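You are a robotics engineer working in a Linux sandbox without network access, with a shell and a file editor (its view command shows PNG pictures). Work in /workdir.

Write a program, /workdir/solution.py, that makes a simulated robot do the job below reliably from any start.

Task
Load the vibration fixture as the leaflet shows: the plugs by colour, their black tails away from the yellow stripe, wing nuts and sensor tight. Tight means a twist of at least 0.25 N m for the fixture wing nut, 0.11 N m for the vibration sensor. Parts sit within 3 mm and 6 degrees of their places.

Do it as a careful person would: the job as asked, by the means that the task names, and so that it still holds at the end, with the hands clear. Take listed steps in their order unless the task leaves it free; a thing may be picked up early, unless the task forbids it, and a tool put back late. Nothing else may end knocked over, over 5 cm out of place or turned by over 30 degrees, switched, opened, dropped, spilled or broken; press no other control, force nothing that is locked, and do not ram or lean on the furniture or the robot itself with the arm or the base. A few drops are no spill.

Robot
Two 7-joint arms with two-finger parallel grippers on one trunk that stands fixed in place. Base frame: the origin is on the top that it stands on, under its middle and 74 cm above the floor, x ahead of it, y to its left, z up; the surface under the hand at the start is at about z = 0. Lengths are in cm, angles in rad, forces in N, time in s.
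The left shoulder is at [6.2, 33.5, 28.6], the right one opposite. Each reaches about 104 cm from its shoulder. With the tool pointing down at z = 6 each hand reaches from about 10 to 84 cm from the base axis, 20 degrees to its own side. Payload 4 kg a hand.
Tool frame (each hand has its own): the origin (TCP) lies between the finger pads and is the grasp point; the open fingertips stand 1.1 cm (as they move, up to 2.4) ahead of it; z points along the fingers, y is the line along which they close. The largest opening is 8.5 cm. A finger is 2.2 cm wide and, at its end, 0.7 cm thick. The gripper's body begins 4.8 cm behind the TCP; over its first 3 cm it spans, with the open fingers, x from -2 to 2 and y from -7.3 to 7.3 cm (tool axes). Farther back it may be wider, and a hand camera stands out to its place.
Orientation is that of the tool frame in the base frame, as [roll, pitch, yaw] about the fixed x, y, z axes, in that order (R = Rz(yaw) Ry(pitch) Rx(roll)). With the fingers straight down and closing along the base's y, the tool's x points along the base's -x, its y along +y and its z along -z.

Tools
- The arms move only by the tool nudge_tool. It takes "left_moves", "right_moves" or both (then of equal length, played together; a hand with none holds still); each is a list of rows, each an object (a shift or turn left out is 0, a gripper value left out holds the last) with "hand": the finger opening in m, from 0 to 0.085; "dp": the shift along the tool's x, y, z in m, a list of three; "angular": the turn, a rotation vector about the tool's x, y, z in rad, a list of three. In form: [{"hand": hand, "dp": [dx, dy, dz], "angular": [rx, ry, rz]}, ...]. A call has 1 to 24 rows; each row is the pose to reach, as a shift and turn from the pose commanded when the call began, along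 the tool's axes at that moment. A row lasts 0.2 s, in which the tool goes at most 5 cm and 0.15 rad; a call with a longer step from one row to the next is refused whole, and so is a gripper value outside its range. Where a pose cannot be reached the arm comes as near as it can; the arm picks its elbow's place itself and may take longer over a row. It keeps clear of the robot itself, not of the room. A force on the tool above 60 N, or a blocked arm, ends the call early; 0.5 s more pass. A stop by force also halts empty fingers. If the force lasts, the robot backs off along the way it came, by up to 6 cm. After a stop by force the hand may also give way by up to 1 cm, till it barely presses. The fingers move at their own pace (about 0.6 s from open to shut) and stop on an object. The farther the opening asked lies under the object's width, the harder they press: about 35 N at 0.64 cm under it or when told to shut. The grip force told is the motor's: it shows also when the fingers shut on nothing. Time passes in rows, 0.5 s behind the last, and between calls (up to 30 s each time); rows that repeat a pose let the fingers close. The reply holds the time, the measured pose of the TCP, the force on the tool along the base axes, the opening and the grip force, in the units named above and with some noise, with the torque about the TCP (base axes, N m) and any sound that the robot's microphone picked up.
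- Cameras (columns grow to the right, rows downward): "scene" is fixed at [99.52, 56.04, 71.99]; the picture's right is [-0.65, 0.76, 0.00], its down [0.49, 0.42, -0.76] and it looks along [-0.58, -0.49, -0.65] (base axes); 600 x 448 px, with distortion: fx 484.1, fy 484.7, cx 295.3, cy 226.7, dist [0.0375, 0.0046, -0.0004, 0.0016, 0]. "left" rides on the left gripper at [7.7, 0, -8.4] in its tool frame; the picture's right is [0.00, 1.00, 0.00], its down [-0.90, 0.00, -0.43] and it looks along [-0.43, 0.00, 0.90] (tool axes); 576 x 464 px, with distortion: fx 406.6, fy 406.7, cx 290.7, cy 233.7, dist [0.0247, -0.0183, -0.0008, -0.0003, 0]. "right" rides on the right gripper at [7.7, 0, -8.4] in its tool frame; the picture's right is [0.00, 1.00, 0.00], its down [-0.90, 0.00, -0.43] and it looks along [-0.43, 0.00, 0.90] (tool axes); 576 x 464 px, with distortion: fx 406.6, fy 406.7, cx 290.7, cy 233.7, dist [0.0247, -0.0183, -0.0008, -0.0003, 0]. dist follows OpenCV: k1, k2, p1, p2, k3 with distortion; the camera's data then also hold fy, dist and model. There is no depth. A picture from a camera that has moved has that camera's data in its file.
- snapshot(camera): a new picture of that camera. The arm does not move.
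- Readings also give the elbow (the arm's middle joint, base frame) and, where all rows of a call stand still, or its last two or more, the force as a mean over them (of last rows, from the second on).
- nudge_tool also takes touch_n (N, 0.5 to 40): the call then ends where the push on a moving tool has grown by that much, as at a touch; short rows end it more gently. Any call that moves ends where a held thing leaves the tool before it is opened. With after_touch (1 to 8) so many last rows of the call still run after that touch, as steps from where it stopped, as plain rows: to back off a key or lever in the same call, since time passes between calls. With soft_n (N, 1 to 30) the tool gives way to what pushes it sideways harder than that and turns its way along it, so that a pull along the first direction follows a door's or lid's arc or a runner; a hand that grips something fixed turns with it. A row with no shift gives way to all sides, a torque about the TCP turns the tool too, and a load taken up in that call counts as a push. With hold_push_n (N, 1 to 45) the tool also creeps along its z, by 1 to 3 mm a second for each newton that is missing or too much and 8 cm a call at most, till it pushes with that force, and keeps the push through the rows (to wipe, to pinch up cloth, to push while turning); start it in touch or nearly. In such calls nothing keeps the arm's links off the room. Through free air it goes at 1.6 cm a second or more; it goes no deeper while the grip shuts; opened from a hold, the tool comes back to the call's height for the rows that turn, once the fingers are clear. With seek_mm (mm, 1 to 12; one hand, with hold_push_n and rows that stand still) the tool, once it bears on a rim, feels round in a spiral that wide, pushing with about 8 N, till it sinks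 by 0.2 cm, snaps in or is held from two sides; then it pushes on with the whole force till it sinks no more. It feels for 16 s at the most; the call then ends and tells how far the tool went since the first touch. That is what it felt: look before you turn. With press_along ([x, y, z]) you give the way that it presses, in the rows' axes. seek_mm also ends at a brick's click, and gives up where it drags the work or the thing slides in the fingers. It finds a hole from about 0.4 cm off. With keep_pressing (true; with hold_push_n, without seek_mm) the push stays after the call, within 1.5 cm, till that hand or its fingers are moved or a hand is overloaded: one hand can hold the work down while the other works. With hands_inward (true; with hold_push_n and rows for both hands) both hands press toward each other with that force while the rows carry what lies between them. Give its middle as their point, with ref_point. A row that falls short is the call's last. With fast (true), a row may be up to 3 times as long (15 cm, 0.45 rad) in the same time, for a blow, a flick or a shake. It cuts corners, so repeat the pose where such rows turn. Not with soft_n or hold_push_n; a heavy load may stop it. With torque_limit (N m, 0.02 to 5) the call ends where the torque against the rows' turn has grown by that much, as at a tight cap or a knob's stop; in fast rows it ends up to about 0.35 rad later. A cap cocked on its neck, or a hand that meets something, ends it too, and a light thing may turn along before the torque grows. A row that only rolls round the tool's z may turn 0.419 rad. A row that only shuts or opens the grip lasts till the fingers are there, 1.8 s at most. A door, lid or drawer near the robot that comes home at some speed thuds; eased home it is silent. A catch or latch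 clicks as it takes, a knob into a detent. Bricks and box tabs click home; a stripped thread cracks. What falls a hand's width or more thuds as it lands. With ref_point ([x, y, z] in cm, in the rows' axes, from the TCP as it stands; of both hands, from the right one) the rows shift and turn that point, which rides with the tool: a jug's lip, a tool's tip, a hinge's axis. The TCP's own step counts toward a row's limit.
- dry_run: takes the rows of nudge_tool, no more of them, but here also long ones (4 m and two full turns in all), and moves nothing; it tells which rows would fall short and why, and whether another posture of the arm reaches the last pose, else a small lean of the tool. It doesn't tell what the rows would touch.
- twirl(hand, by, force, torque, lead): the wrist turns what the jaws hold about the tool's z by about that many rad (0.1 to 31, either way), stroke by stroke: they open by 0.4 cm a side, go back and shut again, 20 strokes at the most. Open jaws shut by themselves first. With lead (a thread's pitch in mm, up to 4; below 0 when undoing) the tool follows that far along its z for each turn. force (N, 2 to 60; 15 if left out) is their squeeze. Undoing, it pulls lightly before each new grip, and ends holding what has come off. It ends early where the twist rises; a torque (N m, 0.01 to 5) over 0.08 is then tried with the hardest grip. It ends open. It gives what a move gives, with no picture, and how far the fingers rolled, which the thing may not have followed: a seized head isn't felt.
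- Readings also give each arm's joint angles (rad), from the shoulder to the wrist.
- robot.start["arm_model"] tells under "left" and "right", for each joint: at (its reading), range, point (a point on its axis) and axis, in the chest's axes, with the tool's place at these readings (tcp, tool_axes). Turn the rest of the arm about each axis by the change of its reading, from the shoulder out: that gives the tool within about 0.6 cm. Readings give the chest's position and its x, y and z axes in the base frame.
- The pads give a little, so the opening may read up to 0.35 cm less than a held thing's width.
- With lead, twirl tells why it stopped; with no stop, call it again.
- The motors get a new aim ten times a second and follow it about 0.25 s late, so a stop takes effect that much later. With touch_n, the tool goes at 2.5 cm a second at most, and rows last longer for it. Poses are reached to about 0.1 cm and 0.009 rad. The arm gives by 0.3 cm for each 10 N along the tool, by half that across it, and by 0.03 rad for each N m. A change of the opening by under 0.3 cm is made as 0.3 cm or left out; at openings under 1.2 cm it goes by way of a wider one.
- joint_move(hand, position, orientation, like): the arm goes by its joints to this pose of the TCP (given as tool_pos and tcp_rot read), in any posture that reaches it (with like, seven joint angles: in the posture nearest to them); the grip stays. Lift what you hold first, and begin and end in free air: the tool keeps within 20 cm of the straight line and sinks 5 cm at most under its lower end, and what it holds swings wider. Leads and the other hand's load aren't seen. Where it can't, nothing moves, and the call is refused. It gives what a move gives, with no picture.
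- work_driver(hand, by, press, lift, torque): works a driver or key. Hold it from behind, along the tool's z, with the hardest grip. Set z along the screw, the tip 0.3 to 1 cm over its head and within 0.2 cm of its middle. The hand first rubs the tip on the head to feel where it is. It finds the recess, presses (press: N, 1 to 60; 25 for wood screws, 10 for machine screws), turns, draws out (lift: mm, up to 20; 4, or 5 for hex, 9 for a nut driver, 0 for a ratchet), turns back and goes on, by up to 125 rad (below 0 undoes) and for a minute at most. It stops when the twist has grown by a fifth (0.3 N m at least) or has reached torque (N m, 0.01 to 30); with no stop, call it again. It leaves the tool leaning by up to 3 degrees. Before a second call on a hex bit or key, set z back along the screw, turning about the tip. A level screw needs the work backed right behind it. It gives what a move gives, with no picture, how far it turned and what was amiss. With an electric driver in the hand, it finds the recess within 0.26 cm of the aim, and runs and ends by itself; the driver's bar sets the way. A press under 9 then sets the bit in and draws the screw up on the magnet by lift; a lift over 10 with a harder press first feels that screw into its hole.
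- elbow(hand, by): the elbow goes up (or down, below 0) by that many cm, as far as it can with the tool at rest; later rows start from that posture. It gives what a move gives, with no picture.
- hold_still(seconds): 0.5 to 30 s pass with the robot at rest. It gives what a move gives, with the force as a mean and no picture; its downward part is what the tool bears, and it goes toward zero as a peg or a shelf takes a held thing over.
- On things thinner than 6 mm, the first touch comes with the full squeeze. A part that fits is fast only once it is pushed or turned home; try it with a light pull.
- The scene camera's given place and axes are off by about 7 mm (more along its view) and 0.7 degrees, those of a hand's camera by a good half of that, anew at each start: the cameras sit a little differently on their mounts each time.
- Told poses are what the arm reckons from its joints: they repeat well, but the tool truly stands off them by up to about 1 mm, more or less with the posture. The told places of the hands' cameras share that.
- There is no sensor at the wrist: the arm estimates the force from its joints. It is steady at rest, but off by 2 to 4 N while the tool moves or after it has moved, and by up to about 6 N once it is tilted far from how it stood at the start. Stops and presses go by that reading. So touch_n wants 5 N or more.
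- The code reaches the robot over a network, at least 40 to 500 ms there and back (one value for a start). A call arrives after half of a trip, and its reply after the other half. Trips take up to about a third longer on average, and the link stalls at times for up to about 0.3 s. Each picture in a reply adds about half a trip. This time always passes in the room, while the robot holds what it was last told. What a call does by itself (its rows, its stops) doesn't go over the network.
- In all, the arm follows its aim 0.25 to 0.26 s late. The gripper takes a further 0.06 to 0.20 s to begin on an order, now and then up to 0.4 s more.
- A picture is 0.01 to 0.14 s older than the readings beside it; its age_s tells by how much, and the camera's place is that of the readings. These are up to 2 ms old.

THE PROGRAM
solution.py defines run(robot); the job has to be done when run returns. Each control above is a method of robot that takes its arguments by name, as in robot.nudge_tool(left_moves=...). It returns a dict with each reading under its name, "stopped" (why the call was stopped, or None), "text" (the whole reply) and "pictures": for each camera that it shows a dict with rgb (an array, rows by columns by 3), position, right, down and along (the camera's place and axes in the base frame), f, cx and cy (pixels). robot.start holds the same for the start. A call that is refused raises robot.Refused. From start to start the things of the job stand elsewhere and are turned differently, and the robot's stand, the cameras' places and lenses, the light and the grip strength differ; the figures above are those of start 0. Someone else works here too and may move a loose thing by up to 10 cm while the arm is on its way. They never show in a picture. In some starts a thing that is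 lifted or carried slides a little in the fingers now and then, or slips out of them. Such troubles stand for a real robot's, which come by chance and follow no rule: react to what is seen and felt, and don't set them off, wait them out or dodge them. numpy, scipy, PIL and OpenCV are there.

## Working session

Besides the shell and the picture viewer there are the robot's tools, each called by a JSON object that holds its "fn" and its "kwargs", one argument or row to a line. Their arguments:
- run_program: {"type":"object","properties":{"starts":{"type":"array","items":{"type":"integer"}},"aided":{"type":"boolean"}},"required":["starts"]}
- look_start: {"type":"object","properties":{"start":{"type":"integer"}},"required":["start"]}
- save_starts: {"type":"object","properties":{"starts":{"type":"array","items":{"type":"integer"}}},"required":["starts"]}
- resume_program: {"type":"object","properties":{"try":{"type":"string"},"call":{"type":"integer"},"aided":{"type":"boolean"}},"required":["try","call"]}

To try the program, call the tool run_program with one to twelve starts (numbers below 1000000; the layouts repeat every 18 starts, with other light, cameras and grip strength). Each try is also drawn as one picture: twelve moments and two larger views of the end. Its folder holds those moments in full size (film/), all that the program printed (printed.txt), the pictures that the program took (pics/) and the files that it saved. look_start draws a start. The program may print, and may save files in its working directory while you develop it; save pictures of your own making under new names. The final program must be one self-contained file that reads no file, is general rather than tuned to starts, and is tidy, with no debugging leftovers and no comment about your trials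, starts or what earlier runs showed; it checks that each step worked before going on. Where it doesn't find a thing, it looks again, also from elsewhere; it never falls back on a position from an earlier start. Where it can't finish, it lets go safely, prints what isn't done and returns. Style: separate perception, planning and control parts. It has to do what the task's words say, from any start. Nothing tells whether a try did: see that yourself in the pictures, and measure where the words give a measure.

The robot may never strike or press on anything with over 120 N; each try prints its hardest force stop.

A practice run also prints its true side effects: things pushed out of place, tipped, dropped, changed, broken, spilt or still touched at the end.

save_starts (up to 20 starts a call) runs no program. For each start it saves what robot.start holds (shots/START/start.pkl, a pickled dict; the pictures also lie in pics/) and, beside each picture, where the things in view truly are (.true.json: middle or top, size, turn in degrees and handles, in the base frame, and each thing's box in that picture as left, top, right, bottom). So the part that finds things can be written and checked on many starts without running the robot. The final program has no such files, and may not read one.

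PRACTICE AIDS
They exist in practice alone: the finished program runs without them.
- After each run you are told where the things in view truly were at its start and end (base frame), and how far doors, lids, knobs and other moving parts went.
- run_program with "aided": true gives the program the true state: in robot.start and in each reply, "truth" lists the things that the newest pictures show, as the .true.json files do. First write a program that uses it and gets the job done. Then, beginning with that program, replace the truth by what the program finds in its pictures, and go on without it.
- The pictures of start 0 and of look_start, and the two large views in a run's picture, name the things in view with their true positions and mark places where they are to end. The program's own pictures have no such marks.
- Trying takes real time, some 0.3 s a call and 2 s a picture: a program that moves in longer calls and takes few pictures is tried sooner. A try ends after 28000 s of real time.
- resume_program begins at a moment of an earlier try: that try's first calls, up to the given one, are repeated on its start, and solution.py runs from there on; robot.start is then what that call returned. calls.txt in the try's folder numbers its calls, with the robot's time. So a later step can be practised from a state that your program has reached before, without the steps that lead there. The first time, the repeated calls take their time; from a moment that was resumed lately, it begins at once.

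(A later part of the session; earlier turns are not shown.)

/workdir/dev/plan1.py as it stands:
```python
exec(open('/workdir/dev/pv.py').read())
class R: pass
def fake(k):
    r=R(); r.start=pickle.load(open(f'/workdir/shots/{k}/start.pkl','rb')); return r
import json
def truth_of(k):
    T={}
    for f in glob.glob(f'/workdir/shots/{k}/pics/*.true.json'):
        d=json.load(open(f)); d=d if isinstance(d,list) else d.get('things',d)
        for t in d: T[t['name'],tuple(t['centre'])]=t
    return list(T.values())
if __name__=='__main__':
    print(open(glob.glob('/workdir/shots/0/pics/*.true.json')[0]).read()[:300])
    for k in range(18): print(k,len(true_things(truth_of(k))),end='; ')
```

```bash
cd /workdir; (python dev/plan2.py 14 11 0 7 > /tmp/o1 2>&1 & python dev/plan2.py 15 4 13 8 > /tmp/o2 2>&1; wait); cat /tmp/o1 /tmp/o2
```

```text
14: sadR:2 pluL:2 pluL:2 pluR:3 sadR:1 pluL:4 pluR:4 pluL:3 barR:2 nutL:2 nutR>up:4 nutL:2 senL>le:6 senL>up:3 senL:2 9s
11: sadL:3 pluL:2 pluL:3 pluR:4 sadR:3 pluR:3 pluR:3 pluL>le:6 pluL:2 barL:3 nutL:2 nutR>up:3 nutL:2 senR>up:5 senL:2 10s
0: sadL:2 pluR:2 pluR:2 pluL:2 sadL:1 pluL:4 pluL>le:6 pluL:1 pluL:2 barR:2 nutL>up:3 nutL:2 nutR>up:4 nutL:2 senL>up:3 senL:2 13s
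7: sadL:2 pluR:2 pluL:2 pluR:2 sadL:1 pluR>le:8 pluL:2 pluL:2 pluR:3 barR:3 nutL>up:3 nutR:2 nutL>up:8 nutR:2 senL>le:7 senR>up:5 senL:2 12s
15: sadR:2 pluR:3 pluR:2 pluL:2 sadL>le:5 sadR:1 pluL:2 pluL:2 pluL:2 barR:3 nutR>up:4 nutR:2 nutR>up:4 nutR:2 senL>up:3 senL:2 9s
4: sadL:2 pluR:2 pluR:2 pluR:2 sadR>le:6 sadL:1 pluL:2 pluL:2 pluL:2 barL:2 nutR>up:5 nutL:2 nutL>le:8 nutL>up:3 nutR:3 senL>le:6 senL>up:3 senL:2 13s
13: sadL>le:7 sadL:2 pluR:2 pluL:2 pluL:2 sadL>le:7 sadL:1 pluR:2 pluL:2 pluL:3 barR:2 nutL>up:3 nutL:2 nutL>up:3 nutL:2 senL>le:6 senL>up:3 senL:2 10s
8: sadL:2 pluL:2 pluR:2 pluR:2 sadL:1 pluL:3 pluR:2 pluR:2 barR:3 nutL>up:3 nutL:3 nutL>up:3 nutL:2 senL>up:3 senL:2 6s
```

{"fn": "run_program", "kwargs": {
  "starts": [0,8,14,3,11,4],
  "aided": true
}}

```text
start 0: the program ran to its end; ended at 1354 s after 888 calls; force stops 0; side effects: none; picture: runs/026_start0/film.png
truly, at the start (base frame, cm): fixture base middle [44.9, 12.6, 5.7], turned 3.0 degrees; plug saddle middle [68.0, 8.5, 1.8], turned -174.0 degrees; blue field plug middle [24.3, 7.6, 1.4], turned -169.0 degrees; orange field plug middle [17.7, 7.7, 1.4], turned 173.0 degrees; grey field plug middle [5.1, 10.7, 1.4], turned -65.0 degrees; plug saddle middle [65.0, 28.5, 1.8], turned 10.0 degrees; grey field plug middle [20.1, -6.2, 1.4], turned 179.0 degrees; blue field plug middle [9.8, -2.2, 1.4], turned 7.0 degrees; orange field plug middle [27.6, -6.8, 1.4], turned -169.0 degrees; clamp bar middle [66.5, -9.2, 1.0], turned -9.0 degrees; fixture wing nut middle [41.5, 2.2, 0.9], turned 146.0 degrees; fixture wing nut middle [48.3, -6.2, 0.9], turned -21.0 degrees; vibration sensor middle [33.2, -4.1, 0.9], turned -84.0 degrees; leaflet middle [50.8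, -26.5, 13.3], turned 180.0 degrees; patch chart middle [37.0, -50.1, 13.3], turned 0.0 degrees
truly, at the end (base frame, cm): fixture base middle [44.9, 12.6, 5.7], turned 3.0 degrees; plug saddle middle [62.3, 8.0, 1.8], turned -146.0 degrees; blue field plug middle [24.3, 7.6, 1.4], turned -169.0 degrees; orange field plug middle [17.7, 7.7, 1.4], turned 173.0 degrees; grey field plug middle [5.1, 10.7, 1.4], turned -65.0 degrees; plug saddle middle [45.0, 12.6, 3.2], turned 2.0 degrees; grey field plug middle [20.1, -6.2, 1.4], turned 179.0 degrees; blue field plug middle [9.8, -2.2, 1.4], turned 7.0 degrees; orange field plug middle [27.6, -6.8, 1.4], turned -169.0 degrees; clamp bar middle [66.5, -9.2, 1.0], turned -9.0 degrees; fixture wing nut middle [41.5, 2.2, 0.9], turned 146.0 degrees; fixture wing nut middle [48.3, -6.2, 0.9], turned -21.0 degrees; vibration sensor middle [33.2, -4.1, 0.9], turned -84.0 degrees; patch chart middle [37.0, -50.1, 13.3], turned 0.0 degrees
Trying again: the right arm could not get to its place (no clear way).
Trying again: the right arm could not get to its place (no clear way).
Trying again: the lower saddle did not go onto its seat.
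Trying again: the lower saddle did not go onto its seat.
Trying again: the fixture is not seen where it was.
Trying again: the right arm could not get to its place (no clear way).
Trying again: the fixture is not seen where it was.
Trying again: the fixture is not seen where it was.
Trying again: the fixture is not seen where it was.
Trying again: the fixture is not seen where it was.
Stopped: the lower saddle could not be mounted. Not done: lower saddle, lower blue plug, lower orange plug, lower grey plug, upper saddle, upper grey plug, upper blue plug, upper orange plug, clamp bar, left wing nut, right wing nut, vibration sensor.

start 8: the program ran to its end; ended at 1231 s after 824 calls; force stops 0; side effects: none; picture: runs/026_start8/film.png
truly, at the start (base frame, cm): fixture base middle [48.0, 16.2, 5.7], turned -101.0 degrees; plug saddle middle [74.5, 23.9, 1.8], turned 163.0 degrees; blue field plug middle [30.3, 17.0, 1.4], turned -117.0 degrees; orange field plug middle [28.0, 9.7, 1.4], turned -94.0 degrees; grey field plug middle [13.5, 2.1, 1.4], turned -13.0 degrees; plug saddle middle [70.9, 4.6, 1.8], turned 172.0 degrees; grey field plug middle [25.6, 1.3, 1.4], turned 178.0 degrees; blue field plug middle [21.0, -10.4, 1.4], turned 155.0 degrees; orange field plug middle [36.2, -1.5, 1.4], turned -177.0 degrees; clamp bar middle [72.9, -7.9, 1.0], turned 14.0 degrees; fixture wing nut middle [51.0, -9.0, 0.9], turned -121.0 degrees; fixture wing nut middle [51.7, -1.9, 0.9], turned -139.0 degrees; vibration sensor middle [41.6, -11.3, 0.9], turned -51.0 degrees; leaflet middle [48.0, -26.9, 13.3], turned -180.0 degrees
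truly, at the end (base frame, cm): fixture base middle [45.5, 17.4, 5.7], turned -85.0 degrees; plug saddle middle [74.2, 24.9, 1.8], turned 159.0 degrees; blue field plug middle [30.3, 17.0, 1.4], turned -117.0 degrees; orange field plug middle [28.0, 9.7, 1.4], turned -94.0 degrees; grey field plug middle [13.5, 2.1, 1.4], turned -13.0 degrees; plug saddle middle [45.5, 17.4, 3.2], turned -85.0 degrees; grey field plug middle [25.6, 1.3, 1.4], turned 178.0 degrees; blue field plug middle [21.0, -10.4, 1.4], turned 155.0 degrees; orange field plug middle [36.2, -1.5, 1.4], turned -177.0 degrees; clamp bar middle [72.9, -7.9, 1.0], turned 14.0 degrees; fixture wing nut middle [51.0, -9.0, 0.9], turned -121.0 degrees; fixture wing nut middle [51.7, -1.9, 0.9], turned -139.0 degrees; vibration sensor middle [41.6, -11.3, 0.9], turned -51.0 degrees; patch chart middle [42.0, -50.1, 13.3], turned 0.0 degrees
Trying again: the right arm could not get to its place (no clear way).
Trying again: the lower saddle did not go onto its seat.
Trying again: the lower saddle did not go onto its seat.
Trying again: the lower saddle did not go onto its seat.
Trying again: the lower saddle did not go onto its seat.
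Trying again: the fixture is not seen where it was.
Trying again: the fixture is not seen where it was.
Trying again: the fixture is not seen where it was.
Trying again: the fixture is not seen where it was.
Trying again: the saddle is not seen in the fingers.
Trying again: the fixture is not seen where it was.
Trying again: the right arm could not get to its place (no clear way).
Stopped: the lower saddle could not be mounted. Not done: lower saddle, lower blue plug, lower orange plug, lower grey plug, upper saddle, upper grey plug, upper blue plug, upper orange plug, clamp bar, left wing nut, right wing nut, vibration sensor.

start 14: the program ran to its end; ended at 1760 s after 882 calls; force stops 0; side effects: none; picture: runs/026_start14/film.png
truly, at the start (base frame, cm): fixture base middle [19.6, -3.4, 5.7], turned 174.0 degrees; plug saddle middle [23.8, 15.5, 1.8], turned 94.0 degrees; blue field plug middle [12.0, -22.4, 1.4], turned 57.0 degrees; orange field plug middle [26.4, -30.3, 1.4], turned -71.0 degrees; grey field plug middle [19.8, -41.0, 1.4], turned -171.0 degrees; plug saddle middle [33.1, 21.9, 1.8], turned -89.0 degrees; grey field plug middle [42.2, -27.1, 1.4], turned -110.0 degrees; blue field plug middle [32.0, -39.9, 1.4], turned -108.0 degrees; orange field plug middle [28.5, -16.4, 1.4], turned 33.0 degrees; clamp bar middle [48.3, 22.3, 1.0], turned 39.0 degrees; fixture wing nut middle [39.1, -3.4, 0.9], turned 88.0 degrees; fixture wing nut middle [44.5, -3.3, 1.0], turned -115.0 degrees; vibration sensor middle [40.3, -14.2, 0.9], turned -107.0 degrees; leaflet middle [59.6, -14.7, 13.3], turned -90.0 degrees
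truly, at the end (base frame, cm): fixture base middle [19.6, -3.4, 5.7], turned 174.0 degrees; plug saddle middle [19.7, -3.5, 6.8], turned -6.0 degrees; blue field plug middle [24.1, -5.1, 3.6], turned 174.0 degrees; orange field plug middle [19.6, -4.6, 3.6], turned 174.0 degrees; grey field plug middle [24.1, -5.1, 7.2], turned 170.0 degrees; plug saddle middle [19.7, -3.5, 3.2], turned -6.0 degrees; grey field plug middle [15.0, -4.2, 3.6], turned 174.0 degrees; blue field plug middle [19.5, -4.7, 7.2], turned 172.0 degrees; orange field plug middle [14.9, -4.2, 7.2], turned 173.0 degrees; clamp bar middle [37.0, -29.1, 1.0], turned -60.0 degrees; vibration sensor middle [40.3, -14.2, 0.9], turned -107.0 degrees
Trying again: the left arm could not get to its place (no clear way).
Trying again: the left arm could not get to its place (no clear way).
Trying again: the left arm could not get to its place (no clear way).
Trying again: the saddle is not seen in the fingers.
Trying again: the saddle is not seen in the fingers.
Trying again: the saddle is not seen in the fingers.
Trying again: the grey plug is not seen in the fingers.
Trying again: the grey plug is not seen in the fingers.
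Trying again: the grey plug is not seen in the fingers.
Trying again: the grey plug is not seen in the fingers.
Trying again: the grey plug is not seen in the fingers.
Trying again: the grey plug is not seen in the fingers.
Trying again: the grey plug is not seen in the fingers.
Trying again: the grey plug is not seen in the fingers.
Trying again: the grey plug is not seen in the fingers.
Trying again: the grey plug is not seen in the fingers.
Trying again: the grey plug is not seen in the fingers.
Trying again: the grey plug is not seen in the fingers.
Trying again: the grey plug is not seen in the fingers.
Trying again: the grey plug is not seen in the fingers.
Trying again: the right arm could not get to its place (no clear way).
Trying again: the fixture is not seen where it was.
Trying again: the fixture is not seen where it was.
Stopped: the clamp bar could not be mounted. Not done: clamp bar, left wing nut, right wing nut, vibration sensor.

start 3: the program ran to its end; ended at 394 s after 217 calls; force stops 0; side effects: none; picture: runs/026_start3/film.png
truly, at the start (base frame, cm): fixture base middle [51.9, 7.4, 5.7], turned 170.0 degrees; plug saddle middle [70.3, 27.4, 1.8], turned -28.0 degrees; blue field plug middle [36.0, 8.1, 1.4], turned 178.0 degrees; orange field plug middle [37.7, 22.4, 1.4], turned -66.0 degrees; grey field plug middle [26.1, 8.7, 1.4], turned 42.0 degrees; plug saddle middle [76.7, 6.1, 1.8], turned -130.0 degrees; grey field plug middle [31.1, -15.9, 1.4], turned -153.0 degrees; blue field plug middle [16.0, 9.9, 1.4], turned -150.0 degrees; orange field plug middle [36.7, -5.2, 1.4], turned 172.0 degrees; clamp bar middle [80.8, -10.5, 1.0], turned -166.0 degrees; fixture wing nut middle [61.0, -5.3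, 0.9], turned -137.0 degrees; fixture wing nut middle [59.1, -12.7, 0.9], turned 53.0 degrees; vibration sensor middle [48.1, -8.5, 0.9], turned 10.0 degrees; leaflet middle [60.6, -26.9, 13.3], turned -179.0 degrees; patch chart middle [47.0, -50.1, 13.3], turned 0.0 degrees
truly, at the end (base frame, cm): fixture base middle [51.9, 7.4, 5.7], turned 170.0 degrees; plug saddle middle [70.3, 27.4, 1.8], turned -28.0 degrees; blue field plug middle [36.0, 8.1, 1.4], turned 178.0 degrees; orange field plug middle [37.7, 22.4, 1.4], turned -66.0 degrees; grey field plug middle [26.1, 8.7, 1.4], turned 42.0 degrees; plug saddle middle [76.7, 6.1, 1.8], turned -130.0 degrees; grey field plug middle [31.1, -15.9, 1.4], turned -153.0 degrees; blue field plug middle [16.0, 9.9, 1.4], turned -150.0 degrees; orange field plug middle [36.7, -5.2, 1.4], turned 172.0 degrees; clamp bar middle [80.8, -10.5, 1.0], turned -166.0 degrees; fixture wing nut middle [61.0, -5.3, 0.9], turned -137.0 degrees; fixture wing nut middle [59.1, -12.7, 0.9], turned 53.0 degrees; vibration sensor middle [48.1, -8.5, 0.9], turned 10.0 degrees; patch chart middle [47.0, -50.1, 13.3], turned 0.0 degrees
Stopped: the lower saddle could not be mounted. Not done: lower saddle, lower blue plug, lower orange plug, lower grey plug, upper saddle, upper grey plug, upper blue plug, upper orange plug, clamp bar, left wing nut, right wing nut, vibration sensor.

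start 11: the program ran to its end; ended at 1556 s after 909 calls; force stops 0; side effects: none; picture: runs/026_start11/film.png
truly, at the start (base frame, cm): fixture base middle [22.2, -15.1, 5.7], turned -141.0 degrees; plug saddle middle [14.0, 9.8, 1.8], turned 120.0 degrees; blue field plug middle [25.6, -30.1, 1.4], turned 82.0 degrees; orange field plug middle [31.9, -38.3, 1.4], turned 18.0 degrees; grey field plug middle [27.0, -54.1, 1.4], turned 32.0 degrees; plug saddle middle [27.3, 9.4, 1.8], turned -90.0 degrees; grey field plug middle [45.7, -42.0, 1.4], turned -110.0 degrees; blue field plug middle [36.8, -50.1, 1.4], turned -113.0 degrees; orange field plug middle [45.4, -33.8, 1.4], turned 107.0 degrees; clamp bar middle [49.5, 13.8, 1.0], turned -158.0 degrees; fixture wing nut middle [48.9, 0.1, 0.9], turned 6.0 degrees; fixture wing nut middle [45.0, -15.5, 1.0], turned -122.0 degrees; vibration sensor middle [45.0, -25.8, 0.9], turned 31.0 degrees; leaflet middle [62.1, -25.5, 13.3], turned -89.0 degrees
truly, at the end (base frame, cm): fixture base middle [22.2, -15.1, 5.7], turned -141.0 degrees; plug saddle middle [22.2, -15.0, 6.8], turned 40.0 degrees; blue field plug middle [26.5, -13.0, 3.6], turned -140.0 degrees; orange field plug middle [19.4, -18.9, 7.2], turned -140.0 degrees; grey field plug middle [26.6, -13.1, 7.2], turned -140.0 degrees; plug saddle middle [22.1, -15.0, 3.2], turned 40.0 degrees; grey field plug middle [19.4, -18.9, 3.6], turned -140.0 degrees; blue field plug middle [23.0, -15.9, 7.2], turned -139.0 degrees; orange field plug middle [23.0, -16.0, 3.6], turned -141.0 degrees; clamp bar middle [22.1, -15.1, 9.6], turned 40.0 degrees; fixture wing nut middle [48.9, 0.1, 0.9], turned 6.0 degrees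; fixture wing nut middle [33.8, 3.9, 1.0], turned -113.0 degrees; vibration sensor middle [45.0, -25.8, 0.9], turned 31.0 degrees; unpolished connector middle [30.9, 46.5, 4.4], turned -90.0 degrees; unpolished connector middle [30.9, 43.5, 4.4], turned -90.0 degrees; unpolished connector middle [30.9, 40.5, 4.4], turned -90.0 degrees
Trying again: the blue plug is not seen in the fingers.
Trying again: the orange plug is not seen in the fingers.
Trying again: the left wing nut did not go onto its seat.
Trying again: the wing nut is not seen in the fingers.
Trying again: the fixture is not seen where it was.
Trying again: the wing nut is not seen in the fingers.
Trying again: the wing nut is not seen in the fingers.
Trying again: the wing nut is not seen in the fingers.
Trying again: the wing nut is not seen in the fingers.
Trying again: the wing nut is not seen in the fingers.
Trying again: the wing nut is not seen in the fingers.
Trying again: the wing nut is not seen in the fingers.
Trying again: the wing nut is not seen in the fingers.
Trying again: the wing nut is not seen in the fingers.
Trying again: the wing nut is not seen in the fingers.
Trying again: the wing nut is not seen in the fingers.
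Trying again: the wing nut is not seen in the fingers.
Trying again: the wing nut is not seen in the fingers.
Trying again: the fixture is not seen where it was.
Trying again: the wing nut is not seen in the fingers.
Trying again: the wing nut is not seen in the fingers.
Trying again: the wing nut is not seen in the fingers.
Trying again: the wing nut is not seen in the fingers.
Trying again: the wing nut is not seen in the fingers.
Trying again: the fixture is not seen where it was.
Stopped: the left wing nut could not be mounted. Not done: left wing nut, right wing nut, vibration sensor.

start 4: the program ran to its end; ended at 2258 s after 1306 calls; force stops 0; side effects: none; picture: runs/026_start4/film.png
truly, at the start (base frame, cm): fixture base middle [48.0, 5.0, 5.7], turned -180.0 degrees; plug saddle middle [56.2, 22.4, 1.8], turned 118.0 degrees; blue field plug middle [31.7, 3.2, 1.4], turned 30.0 degrees; orange field plug middle [24.0, 12.0, 1.4], turned 164.0 degrees; grey field plug middle [15.1, 9.1, 1.4], turned -9.0 degrees; plug saddle middle [83.9, 3.3, 1.8], turned 23.0 degrees; grey field plug middle [24.3, -8.2, 1.4], turned -180.0 degrees; blue field plug middle [14.8, -4.3, 1.4], turned 33.0 degrees; orange field plug middle [31.9, -7.4, 1.4], turned 122.0 degrees; clamp bar middle [67.2, 1.7, 1.0], turned -89.0 degrees; fixture wing nut middle [43.7, -11.5, 0.9], turned 143.0 degrees; fixture wing nut middle [46.7, -5.9, 0.9], turned -144.0 degrees; vibration sensor middle [40.7, -6.0, 0.9], turned -157.0 degrees; leaflet middle [48.0, -26.9, 13.3], turned -180.0 degrees; patch chart middle [42.0, -50.1, 13.3], turned 0.0 degrees
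truly, at the end (base frame, cm): fixture base middle [48.0, 5.0, 5.7], turned -180.0 degrees; plug saddle middle [48.1, 5.1, 3.2], turned -180.0 degrees; blue field plug middle [47.9, 12.8, 2.0], turned 156.0 degrees; orange field plug middle [48.1, 3.9, 3.6], turned -179.0 degrees; grey field plug middle [15.1, 9.1, 1.4], turned -9.0 degrees; plug saddle middle [83.9, 3.3, 1.8], turned 23.0 degrees; grey field plug middle [24.3, -8.2, 1.4], turned -180.0 degrees; blue field plug middle [52.7, 3.9, 3.6], turned 179.0 degrees; orange field plug middle [28.2, 2.5, 1.4], turned -5.0 degrees; clamp bar middle [67.2, 1.7, 1.0], turned -89.0 degrees; fixture wing nut middle [43.7, -11.5, 0.9], turned 143.0 degrees; fixture wing nut middle [46.7, -5.9, 0.9], turned -144.0 degrees; vibration sensor middle [40.7, -6.0, 0.9], turned -157.0 degrees; patch chart middle [42.0, -50.1, 13.3], turned 0.0 degrees
Trying again: the right arm could not get to its place (no clear way).
Trying again: the lower orange plug is not seen on its seat.
Trying again: the right arm could not get to its place (no clear way).
Trying again: the orange plug is not seen in the fingers.
Trying again: the orange plug is not seen in the fingers.
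Trying again: the right arm could not get to its place (no clear way).
Trying again: the orange plug is not seen in the fingers.
Trying again: the orange plug is not seen in the fingers.
Trying again: the orange plug is not seen in the fingers.
Trying again: the orange plug is not seen in the fingers.
Trying again: the orange plug is not seen in the fingers.
Trying again: the right arm could not get to its place (no clear way).
Trying again: the orange plug is not seen in the fingers.
Trying again: the orange plug is not seen in the fingers.
Trying again: the orange plug is not seen in the fingers.
Trying again: the orange plug is not seen in the fingers.
Trying again: the orange plug is not seen in the fingers.
Trying again: the orange plug is not seen in the fingers.
Trying again: the orange plug is not seen in the fingers.
Trying again: the orange plug is not seen in the fingers.
Trying again: the orange plug is not seen in the fingers.
Trying again: the orange plug is not seen in the fingers.
Trying again: the orange plug is not seen in the fingers.
Trying again: the lower orange plug did not go onto its seat.
Trying again: the orange plug is not seen in the fingers.
Trying again: the orange plug is not seen in the fingers.
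Trying again: the orange plug is not seen in the fingers.
Trying again: the orange plug is not seen in the fingers.
Trying again: the orange plug is not seen in the fingers.
Trying again: the orange plug is not seen in the fingers.
Trying again: the orange plug is not seen in the fingers.
Trying again: the orange plug is not seen in the fingers.
Trying again: the fixture is not seen where it was.
Trying again: the fixture is not seen where it was.
Trying again: the fixture is not seen where it was.
Stopped: the lower orange plug could not be mounted. Not done: lower orange plug, lower grey plug, upper saddle, upper grey plug, upper blue plug, upper orange plug, clamp bar, left wing nut, right wing nut, vibration sensor.
```

```bash
cd /workdir; ls; wc -l src/*.py; ls runs | tail -20
```

```text
build.sh
dev
pics
runs
shots
solution.py
src
src_v1
start0
tab.py
  376 src/1_geometry.py
  206 src/2a_view.py
  190 src/2b_find.py
  140 src/2c_scene.py
  149 src/3a_reach.py
  311 src/3b_plan.py
  108 src/4a_arm.py
  249 src/4b_work.py
  150 src/5_job.py
 1879 total
020_start9
021_start0
023_start0
023_start14
023_start8
024_start0
024_start14
024_start3
024_start8
025_start0
025_start14
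025_start3
025_start8
026_start0
026_start11
026_start14
026_start3
026_start4
026_start8
z.png
```

```bash
cd /workdir; cat src/5_job.py; cat dev/harness.py
```

```text
# ======================================================================================
# The job
# ======================================================================================

# As the leaflet shows them: with the yellow stripe in front, from left to right.
PLUG_ROWS = (('blue', 'orange', 'grey'), ('grey', 'blue', 'orange'))


@dataclass(eq=False)
class Task:
    """One part to mount: its seat is given in the frame of the part that carries it, in all equivalent turns."""
    name: str
    shape: Shape
    carrier: object  # the task whose part carries this one; None for the base
    seat: np.ndarray
    turns: int
    part: Thing = None


def leaflet_steps():
    """The leaflet's steps in their order, each a list of tasks that may be done in any order."""
    steps = []
    for layer, (level, colours) in enumerate(zip(('lower', 'upper'), PLUG_ROWS)):
        saddle = Task(f'{level} saddle', SADDLE, None, shift(z=PLATE + layer * SLEEVE), 2)
        steps += [[saddle], [
            Task(f'{level} {colour} plug', PLUGS[colour], saddle,
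                 shift(slot * POCKET_PITCH, 0, SADDLE_FLOOR + PLUG_WIDTH / 2) @ about_z(PI / 2), 1)
            for slot, colour in enumerate(colours, -1)]]
    bar = Task('clamp bar', BAR, None, shift(z=PLATE + 2 * SLEEVE), 2)
    nuts = [Task(f'{side} wing nut', NUT, None, shift(x, 0, bar.seat[2, 3] + BAR_THICKNESS), 12)
            for side, x in (('left', -STUD_X), ('right', STUD_X))]
    return steps + [[bar], nuts, [Task('vibration sensor', SENSOR, bar, shift(z=BAR_THICKNESS), 12)]]


class Job(Worker):
    """Works through the leaflet, checking each part before going on to the next."""

    def __init__(self, robot):
        super().__init__(robot)
        self.steps = leaflet_steps()
        self.current = self.inspected = None

    def undone(self):
        return [task for step in self.steps for task in step if task.part is None]

    def seats(self, task):
        carrier = task.carrier.part if task.carrier else self.scene.base
        return [carrier.pose @ task.seat @ about_z(2 * PI * k / task.turns) for k in range(task.turns)]

    def next_transfer(self, tasks):
        for task in tasks:
            loose = [thing for thing in self.scene.all(task.shape) if not thing.mounted]
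            for things in ([thing for thing in loose if thing is self.current], loose):
                transfers = list(filter(None, (self.planner.plan(thing, self.seats(task)) for thing in things)))
                if transfers:
                    return task, min(transfers, key=lambda transfer: transfer.cost)
        raise Trouble(f'no way was found to take the {tasks[0].name} to its seat')

    def do_all(self):
        self.clear_away()
        self.get_bearings()
        for step in self.steps:
            self.do_step(step)

    def do_step(self, step):
        for _ in range(24 * len(step)):
            tasks = [task for task in step if task.part is None]
            if not tasks:
                return
            task, transfer = self.next_transfer(tasks)
            arm, self.current = transfer.arm, transfer.thing
            try:
                if self.inspected == (arm, transfer.thing):
                    self.inspected = None
                    self.carry_out(task, transfer)
                else:
                    self.travel(arm, self.planner.outlook(transfer), transfer.grip.opening)
                    self.inspected = (arm, transfer.thing) if self.inspect(arm, transfer.thing) else None
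            except Trouble as trouble:
                print(f'Trying again: {trouble}.')
                transfer.thing.failed_grips.append(transfer.grip.name)
        raise Trouble(f'the {tasks[0].name} could not be mounted')

    def carry_out(self, task, transfer):
        """Does one transfer; a part that won't go on is put back, and one that slips is looked for."""
        arm, thing = transfer.arm, transfer.thing
        back = Transfer(thing, arm, transfer.grip, thing.pose, 0.0, Thing(thing.shape, thing.pose, thing.rest))
        try:
            try:
                if self.pick(transfer):
                    self.put_down(transfer) if transfer.outcome else self.mount(task, transfer)
            except Trouble:
                if arm.load is not None:
                    self.put_down(back)
                raise
        except Slipped:
            self.scene.things.remove(thing)
            arm.release(transfer.grip.opening + 0.6)
            self.search(arm, thing.middle)

    def mount(self, task, transfer):
        """Puts the held part on its seat, trying beside the measured place where it doesn't go on."""
        arm, thing = transfer.arm, transfer.thing
        turn_number = np.argmin([apart(seat, transfer.goal)[1] for seat in self.seats(task)])
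        skill = self.start_on if thing.shape in THREADS else self.slide_on if thing.shape in BEAMS else self.lay_in
        for offset in trial_offsets(thing.shape):
            view = self.sight(transfer, lambda: self.seats(task)[turn_number])
            if task.carrier:
                self.scene.track_part(view, task.carrier.part)
            seat = self.seats(task)[turn_number]
            if skill(arm, seat @ offset):
                break
            arm.move(raised(seat, transfer.lead) @ inverse(arm.holds), stride=1.0)
        else:
            raise Trouble(f'the {task.name} did not go onto its seat')
        tight = thing.shape not in THREADS or self.screw_down(arm, seat, transfer.stroke)
        if thing.shape not in THREADS:
            arm.release(transfer.grip.opening)
        thing.pose = seat
        arm.move(raised(arm.aim, 7))
        if not tight:
            raise Trouble(f'the {task.name} did not get tight')
        self.check_seat(task, arm, thing, turn_number)

    def check_seat(self, task, arm, thing, turn_number):
        """Counts a part as mounted if a picture shows it on its seat; else it stays a loose thing."""
        view = arm.look()
        self.scene.track_fixture(view)
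        if task.carrier:
            self.scene.track_part(view, task.carrier.part)
        seat = thing.pose = self.seats(task)[turn_number]
        if thing.shape in THREADS:
            self.scene.track_turn(view, thing)
        elif not self.scene.track_part(view, thing):
            raise Trouble(f'the {task.name} is not seen on its seat')
        elif apart(seat, thing.pose)[0] > 0.22 or apart(seat, thing.pose)[1] > 0.07:
            self.inspected = (arm, thing)
            raise Trouble(f'the {task.name} lies askew')
        if thing.shape is SADDLE and turn_number:
            thing.pose = thing.pose @ about_z(PI)
        thing.mounted, task.part = True, thing


def run(robot):
    job = Job(robot)
    try:
        job.do_all()
    except (Trouble, robot.Refused) as trouble:
        print(f'Stopped: {trouble}. Not done: {", ".join(task.name for task in job.undone())}.')
    job.park()


# ---- development harness ----
import pickle, time, traceback, functools
_log = open('log.txt', 'w'); _depth = [0]; _meta = []; _job = [None]; _truth = [None]; _sim = [0]
_open = [False]
def P(*a):
    print('\n' * _open[0] + '  ' * _depth[0] + ' '.join(map(str, a)), file=_log, flush=True, end='' if a[0] == '.' else '\n'); _open[0] = a[0] == '.'
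def _r(x, n=2): return np.round(np.asarray(x, float), n).tolist()
def _s(x):
    if isinstance(x, Thing): return f'<{x.shape.name} {x.rest} {_r(x.middle)} yaw {np.degrees(yaw_of(x.floor)):.1f} s{x.score:.2f}/{x.support:.2f}>'
    if isinstance(x, Transfer): return f'<T {x.arm.side} {_s(x.thing)} grip {_r(x.grip.name)} to {_r(place_of(x.goal), 1)} {x.outcome.rest if x.outcome else "seat"} st{x.stroke:.1f} c{x.cost:.1f}>'
    if isinstance(x, Arm): return x.side
    if isinstance(x, Thread): return ''
    if isinstance(x, Task): return x.name
    if isinstance(x, View): return f'v{x.n}'
    if isinstance(x, np.ndarray): return str(_r(place_of(x)) if x.shape == (4, 4) else _r(x))
    if isinstance(x, (list, tuple)): return '[' + ','.join(map(_s, x[:9])) + ']'
    if isinstance(x, float): return f'{x:.2f}'
    if isinstance(x, dict) or callable(x): return '..'
    return str(x)[:90]
def _truth_of(t):
    T = [u for u in _truth[0] or [] if t.shape.name.split()[-1] in u['name'] and t.shape.name.split()[0] in u['name']]
    if not T: return ''
    u = min(T, key=lambda u: np.linalg.norm(np.array(u['centre']) - t.middle)); return f"TRUE {u['centre']} yaw {u['yaw']} tilt {u['tilt']} z {u['foot_top_z']}"
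def _trace(cls, name, brief=False):
    f = getattr(cls, name)
    @functools.wraps(f)
    def g(self, *a, **k):
        if not brief: P(name, *map(_s, a))
        before = [(x, x.pose.copy()) for x in a if isinstance(x, Thing)] or ([(self.base, self.base.pose.copy())] if name == 'track_fixture' else [])
        _depth[0] += 1; t = time.process_time()
        try: r = f(self, *a, **k)
        except Exception as e:
            P('!!', type(e).__name__, e); raise
        finally: _depth[0] -= 1
        more = ''.join(f' d{_r(place_of(inverse(p) @ x.pose))} r{_r(np.degrees(rotation_vector(inverse(p) @ x.pose)), 1)} sup{x.support:.2f} {_truth_of(x)}' for x, p in before if cls is Scene)
        if brief: P(name, *map(_s, a), '->', _s(r), more, f'cpu{time.process_time() - t:.1f}')
        elif r is not None: P('=>', name, _s(r))
        if cls is Scene and _meta: _meta[-1]['after'] = _state()
        return r
    setattr(cls, name, g)
def _state(): return [(t.shape.name, t.pose.copy(), t.rest, t.mounted) for t in _job[0].scene.things]
for n in 'survey calibrate search inspect pick put_down withdraw sight slide_on lay_in start_on screw_down proves_tight'.split():
    if hasattr(Worker, n): _trace(Worker, n)
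for n in ('mount', 'check_seat'): _trace(Job, n)
_trace(Job, 'next_transfer', True)
for n in 'take_stock sharpen recognise track_fixture track_part track_held track_turn'.split(): _trace(Scene, n, True)
_accept = Arm.accept
def _accept2(self, reply, goal):
    self.reply = reply; p = self.pose
    print(' e', _r(place_of(p) - place_of(goal)), _r(rotation_vector(p @ inverse(goal)) * 1000, 0), file=_log, flush=True); _open[0] = False
    return _accept(self, reply, goal)
Arm.accept = _accept2
_look = Arm.look
def _look2(self):
    v = _look(self); v.n = len(_meta)
    _meta.append(dict(side=self.side, tool=v.tool, width=v.opening, mount=self.mount, state=_state(), truth=_truth[0], time=_sim[0], holds=self.holds))
    pickle.dump(_meta, open('meta.pkl', 'wb')); return v
Arm.look = _look2
class _Robot:
    def __init__(s, r): s._r = r; s.start = r.start; s.Refused = r.Refused
    def __getattr__(s, n):
        def call(**k):
            r = getattr(s._r, n)(**k); _truth[0] = r.get('truth', _truth[0]); _sim[0] = r.get('time_s', _sim[0])
            h = k.get('hand') or ('left' if 'left_moves' in k else 'right' if 'right_moves' in k else None)
            if h:
                rows = k.get(h + '_moves', []); st = (r['stopped'] or '').replace('stopped in ', '').split(';')[0].replace('the force on the tool changed by as much as was asked', 'TOUCH')[:60]
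                opts = {a: b for a, b in k.items() if a not in ('left_moves', 'right_moves', 'hand', 'position', 'orientation', 'like')}
                snd = [l for l in r['text'].split('\n') if 'sound' in l.lower() or 'heard' in l.lower()]
                P('.', r['time_s'], n[:5], h[0], len(rows), *([f"h{rows[0]['hand'] * 100:.1f}"] if rows and 'hand' in rows[0] else []), opts or '', r[h + '_tool_pos'], 'w', r[h + '_width'], 'F', r[h + '_wrist_force'], 'Mz', r[h + '_moment'][2], 'q', _r(r[h + '_joint angles'][2::2], 1), st, *snd)
            return r
        return call
_run = run
_init = Job.__init__
def _init2(self, robot): _job[0] = self; _init(self, robot)
Job.__init__ = _init2
def run(robot):
    t = time.time()
    try: _run(_Robot(robot))
    except Exception:
        P(traceback.format_exc()); print(traceback.format_exc()[-600:])
    pickle.dump(_meta, open('meta.pkl', 'wb'))
    P('END sim', _sim[0], 'real', round(time.time() - t), 'cpu', round(time.process_time()), 'undone', [t.name for t in _job[0].undone()])
```

```bash
cd /workdir; cat src/4b_work.py
```

```text
SURVEY = {'left': [(72, 16), (54, 28), (42, 8), (24, 26), (18, 2)],
          'right': [(20, -22), (30, -50), (42, -28), (66, -6)]}
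SAFE_HEIGHT = 38.0


class Worker:
    """The skills of the two arms: looking round, picking, putting down, mounting and screwing."""

    def __init__(self, robot):
        self.robot = robot
        self.arms = [Arm(robot, 'left'), Arm(robot, 'right')]
        self.scene = Scene()
        self.planner = Planner(self.scene, self.arms)
        self.active = None

    # Moving about

    def rest_pose(self, arm):
        outward = np.sign(arm.reach.shoulder[1])
        return shift(30, 55 * outward, 42) @ about_z(PI + 0.73 * outward) @ DOWN

    def clear_away(self):
        """Takes both hands up and out of the way."""
        for arm in self.arms:
            arm.move(raised(arm.aim, max(42 - arm.aim[2, 3], 0)))
            arm.swing_to(self.rest_pose(arm))

    def park(self):
        if self.active is not None:
            self.travel(self.active, self.rest_pose(self.active), 8.5)
            self.active = None

    def travel(self, arm, goal, opening=None):
        """Brings an arm to a pose by a clear way, after parking the other."""
        if arm is not self.active:
            self.park()
            self.active = arm
        for attempt in range(4):
            space = self.planner.space(arm, max(arm.width, opening or 0), arm.load, arm.holds)
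            poses = space.route(arm.aim, goal)
            stopped = arm.follow(poses, opening) if poses else 'no clear way'
            if not stopped:
                arm.raise_elbow()
                return
            if attempt or stopped != 'fell short':
                self.withdraw(arm)
        raise Trouble(f'the {arm.side} arm could not get to its place ({stopped})')

    def withdraw(self, arm):
        """Lifts the hand clear, toward the shoulder where it must, and swings the arm to its rest."""
        inward = unit((arm.reach.shoulder - place_of(arm.aim)) * (1, 1, 0))
        for height in (min(arm.aim[2, 3] + 10, SAFE_HEIGHT), SAFE_HEIGHT):
            lifted = [frame(inward * way) @ raised(arm.aim, max(height - arm.aim[2, 3], 0)) for way in range(0, 25, 3)]
            arm.move(next((pose for pose in lifted if arm.reach.posture(pose)), lifted[0]))
        arm.swing_to(self.rest_pose(arm))

    # Looking round

    def view_of(self, arm, target, distance, turned=0.0):
        for tool in self.planner.viewpoints(arm, np.r_[target[:2], 0], distance, turned)[:1]:
            self.travel(arm, tool, None if arm.load else 8.5)
            return [arm.look()]
        return []

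    def survey(self, round_number):
        """Pictures of the whole table; each further round looks from other places."""
        offset = np.array([(0, 0), (7, 7), (-7, -7)][round_number % 3])
        views = {arm: [view for spot in SURVEY[arm.side] for view in self.view_of(arm, spot + offset, 50, round_number)]
                 for arm in self.arms}
        self.scene.take_stock(sum(views.values(), []))
        return views

    def get_bearings(self):
        """Finds the kit, and how each camera sits on its hand."""
        views = {arm: [] for arm in self.arms}
        for round_number in range(3):
            for arm, more in self.survey(round_number).items():
                views[arm] += more
            if not self.scene.missing():
                break
        if {BASE, LEAFLET} & set(self.scene.missing()):
            raise Trouble('the fixture base or the leaflet was not found')
        for arm in reversed(self.arms):
            self.calibrate(arm)
            for view in views[arm]:
                view.remount(arm.mount)
        self.scene.sharpen(sum(views.values(), []))

    def calibrate(self, arm):
        base, space = self.scene.base, self.planner.space(arm, 8.5)
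        inward = np.arctan2(*(arm.reach.shoulder - base.middle)[1::-1])
        views = []
        for yaw, height, aside in ((-2, 24, 0), (0, 26, 7), (0, 24, 0), (0, 26, -7), (1, 17, 0), (2, 24, 0)):
            tool = raised(frame(place_of(base.pose)), height) @ about_z(inward + yaw) @ DOWN @ shift(y=aside)
            if space.allows(tool, 1.0):
                self.travel(arm, tool, 8.5)
                views.append(arm.look())
        support = 0.0
        if len(views) > 3:
            arm.mount, support = calibrate(views, base, self.scene.besides(base))
        if support < 0.5:
            raise Trouble(f'the {arm.side} camera could not be calibrated on the fixture base')

    def search(self, arm, near):
        """Looks for what is missing, first around a point and then all over the table."""
        for distance, turned in ((32, 0.0), (45, 1.6)):
            if self.scene.missing():
                self.scene.take_stock(self.view_of(arm, near, distance, turned))
        for round_number in range(3):
            if self.scene.missing():
                self.survey(round_number)

    def inspect(self, arm, thing):
        """Measures a loose thing from the hand's present pose; searches for it if it isn't there."""
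        views = [arm.look()]
        if thing.shape is NUT:
            space = self.planner.space(arm, arm.width)
            for tool in [tool for tool in (arm.aim @ shift(y=4), arm.aim @ shift(y=-4)) if space.allows(tool, 0.5)][:1]:
                arm.move(tool)
                views.append(arm.look())
        if self.scene.recognise(views, thing, 3.0):
            return True
        self.search(arm, thing.middle)
        return False

    # Picking and putting down

    def pick(self, transfer):
        """Grips a thing from the hover above it and lifts it; tells whether it is in the hand."""
        arm, grip, thing, tool = transfer.arm, transfer.grip, transfer.thing, transfer.pick
        self.travel(arm, tool @ shift(z=-3.2), grip.opening)
        if grip.by_tips:
            reached = 0.3 < arm.feel(raised(tool, -0.9)) < 1.1
            arm.move(raised(arm.aim, -0.02))
        else:
            reached = arm.feel(tool) < 0.25
        if reached:
            arm.grip(grip.width - 0.6 if grip.by_tips else 0)
        if reached and -0.3 < arm.width - grip.width < 0.35:
            arm.load, arm.holds = thing, grip.holds if grip.by_tips else inverse(arm.pose) @ thing.pose
            arm.move(raised(arm.aim, 3), stride=1.5)
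            return True
        thing.failed_grips.append(grip.name)
        arm.grip(grip.opening)
        arm.move(transfer.hover)
        return False

    def put_down(self, transfer):
        """Sets what the hand holds on the mat, lets go and backs off."""
        arm, thing, grip = transfer.arm, transfer.thing, transfer.grip
        place = transfer.goal @ inverse(arm.holds)
        self.travel(arm, raised(place, transfer.lead))
        arm.feel(raised(place, -0.8), 5.0)
        arm.release(grip.opening + 0.6)
        arm.move(raised(arm.aim, 5))
        thing.pose, thing.rest, thing.failed_grips = transfer.outcome.pose, transfer.outcome.rest, []
        thing.stopovers.append(place_of(thing.floor))

    # Mounting

    def sight(self, transfer, seat):
        """Carries the part over its seat, and measures the fixture and the part's place in the fingers."""
        arm, thing = transfer.arm, transfer.thing
        for _ in range(3):
            self.travel(arm, raised(seat(), transfer.lead) @ inverse(arm.holds))
            view = arm.look()
            thing.pose = view.tool @ arm.holds
            if not self.scene.track_held(view, thing):
                raise Trouble(f'the {thing.shape.name} is not seen in the fingers')
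            arm.holds = inverse(view.tool) @ thing.pose
            if self.scene.track_fixture(view):
                return view
            for far_view in self.view_of(arm, self.scene.base.middle, 45):
                self.scene.track_fixture(far_view, search=True)
        raise Trouble('the fixture is not seen where it was')

    def align(self, arm, pose):
        """Brings the held part down to a pose; returns the pose to aim for so that the arm's readings put it there."""
        aim, arm_length = pose, STUD_X if arm.load.shape in BEAMS else 0.0
        for attempt in range(4):
            if attempt:
                arm.move(raised(aim, 0.6) @ inverse(arm.holds))
            tool = aim @ inverse(arm.holds)
            arm.follow(straight(arm.aim, tool, stride=0.5) + [tool])
            reached = arm.pose @ arm.holds
            miss, twist = (place_of(pose) - place_of(reached)) * (1, 1, 0), wrap(yaw_of(pose) - yaw_of(reached))
            if np.linalg.norm(miss) + abs(twist) * arm_length < 0.045 + 0.003 * arm_length + 0.01 * attempt:
                break
            aim = nudged(aim, 0.7 * np.r_[miss, 0, 0, twist])
        return aim

    def slide_on(self, arm, seat):
        """Lowers a saddle or the bar over both studs; tells whether it got down to its seat."""
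        over = STUD_TOP + 0.5 - seat[2, 3]
        goal = raised(self.align(arm, raised(seat, over)), -over - 0.5) @ inverse(arm.holds)
        for force in (6.0, 10.0, 14.0):
            arm.feel(goal, force)
            height = arm.load.pose[2, 3]
            if height < seat[2, 3] + 0.3:
                return True
            if height > STUD_TOP - 0.5:
                break
        return False

    def lay_in(self, arm, seat):
        """Lowers a plug into its pocket; tells whether it got down between the ribs."""
        goal = raised(self.align(arm, raised(seat, 1.4)), -1.45) @ inverse(arm.holds)
        return arm.feel(goal, 5.0) < 0.65

    def start_on(self, arm, seat):
        """Sets a nut or the sensor on its stud; tells whether the stud went into it."""
        thread = THREADS[arm.load.shape]
        over = thread.stud + 0.6
        goal = raised(self.align(arm, raised(seat, over)), thread.entry - 0.5 - over) @ inverse(arm.holds)
        return arm.feel(goal) > 0.1 and arm.load.pose[2, 3] < seat[2, 3] + (thread.entry + thread.stud) / 2

    def screw_down(self, arm, seat, stroke):
        """Turns a started part stroke by stroke; tells whether it became tight."""
        shape, holds = arm.load.shape, arm.holds
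        thread, arm.load = THREADS[shape], None
        centred = frame(place_of(arm.pose @ holds), arm.aim[:3, :3])
        arm.move(raised(arm.aim, 0.1))
        lowest, sink = (seat @ inverse(holds))[2, 3], thread.pitch * stroke / (2 * PI)
        for number in range(int((thread.entry + 0.5) / sink)):
            start, left = arm.aim, stroke
            step = 0.4 if (number + 3) * sink < thread.entry else 0.2
            while left > 0.03 and arm.roll(left, step, np.clip(arm.aim[2, 3] - lowest, 0, sink * left / stroke),
                                           torque_limit=thread.stop_twist):
                if self.proves_tight(arm, thread):
                    return True
                left = stroke - apart(start, arm.aim)[1]
            arm.grip(thread.opening)
            arm.roll(-stroke, 0.4)
            arm.move(raised(centred, arm.aim[2, 3] - centred[2, 3]))
            arm.grip(NUT_SPAN - 0.7 if shape is NUT and stroke < PI and number % 2 == 0 else 0)
        arm.grip(thread.opening)
        return False

    def proves_tight(self, arm, thread):
        """Takes a fresh grip, so that no twist is left in the arm, and tries whether the part resists the proof twist."""
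        squeeze = arm.width - 0.7
        arm.grip(thread.opening)
        arm.grip(squeeze)
        if not arm.roll(0.45, 0.05, torque_limit=thread.proof_twist):
            return False
        arm.grip(thread.opening)
        return True
```

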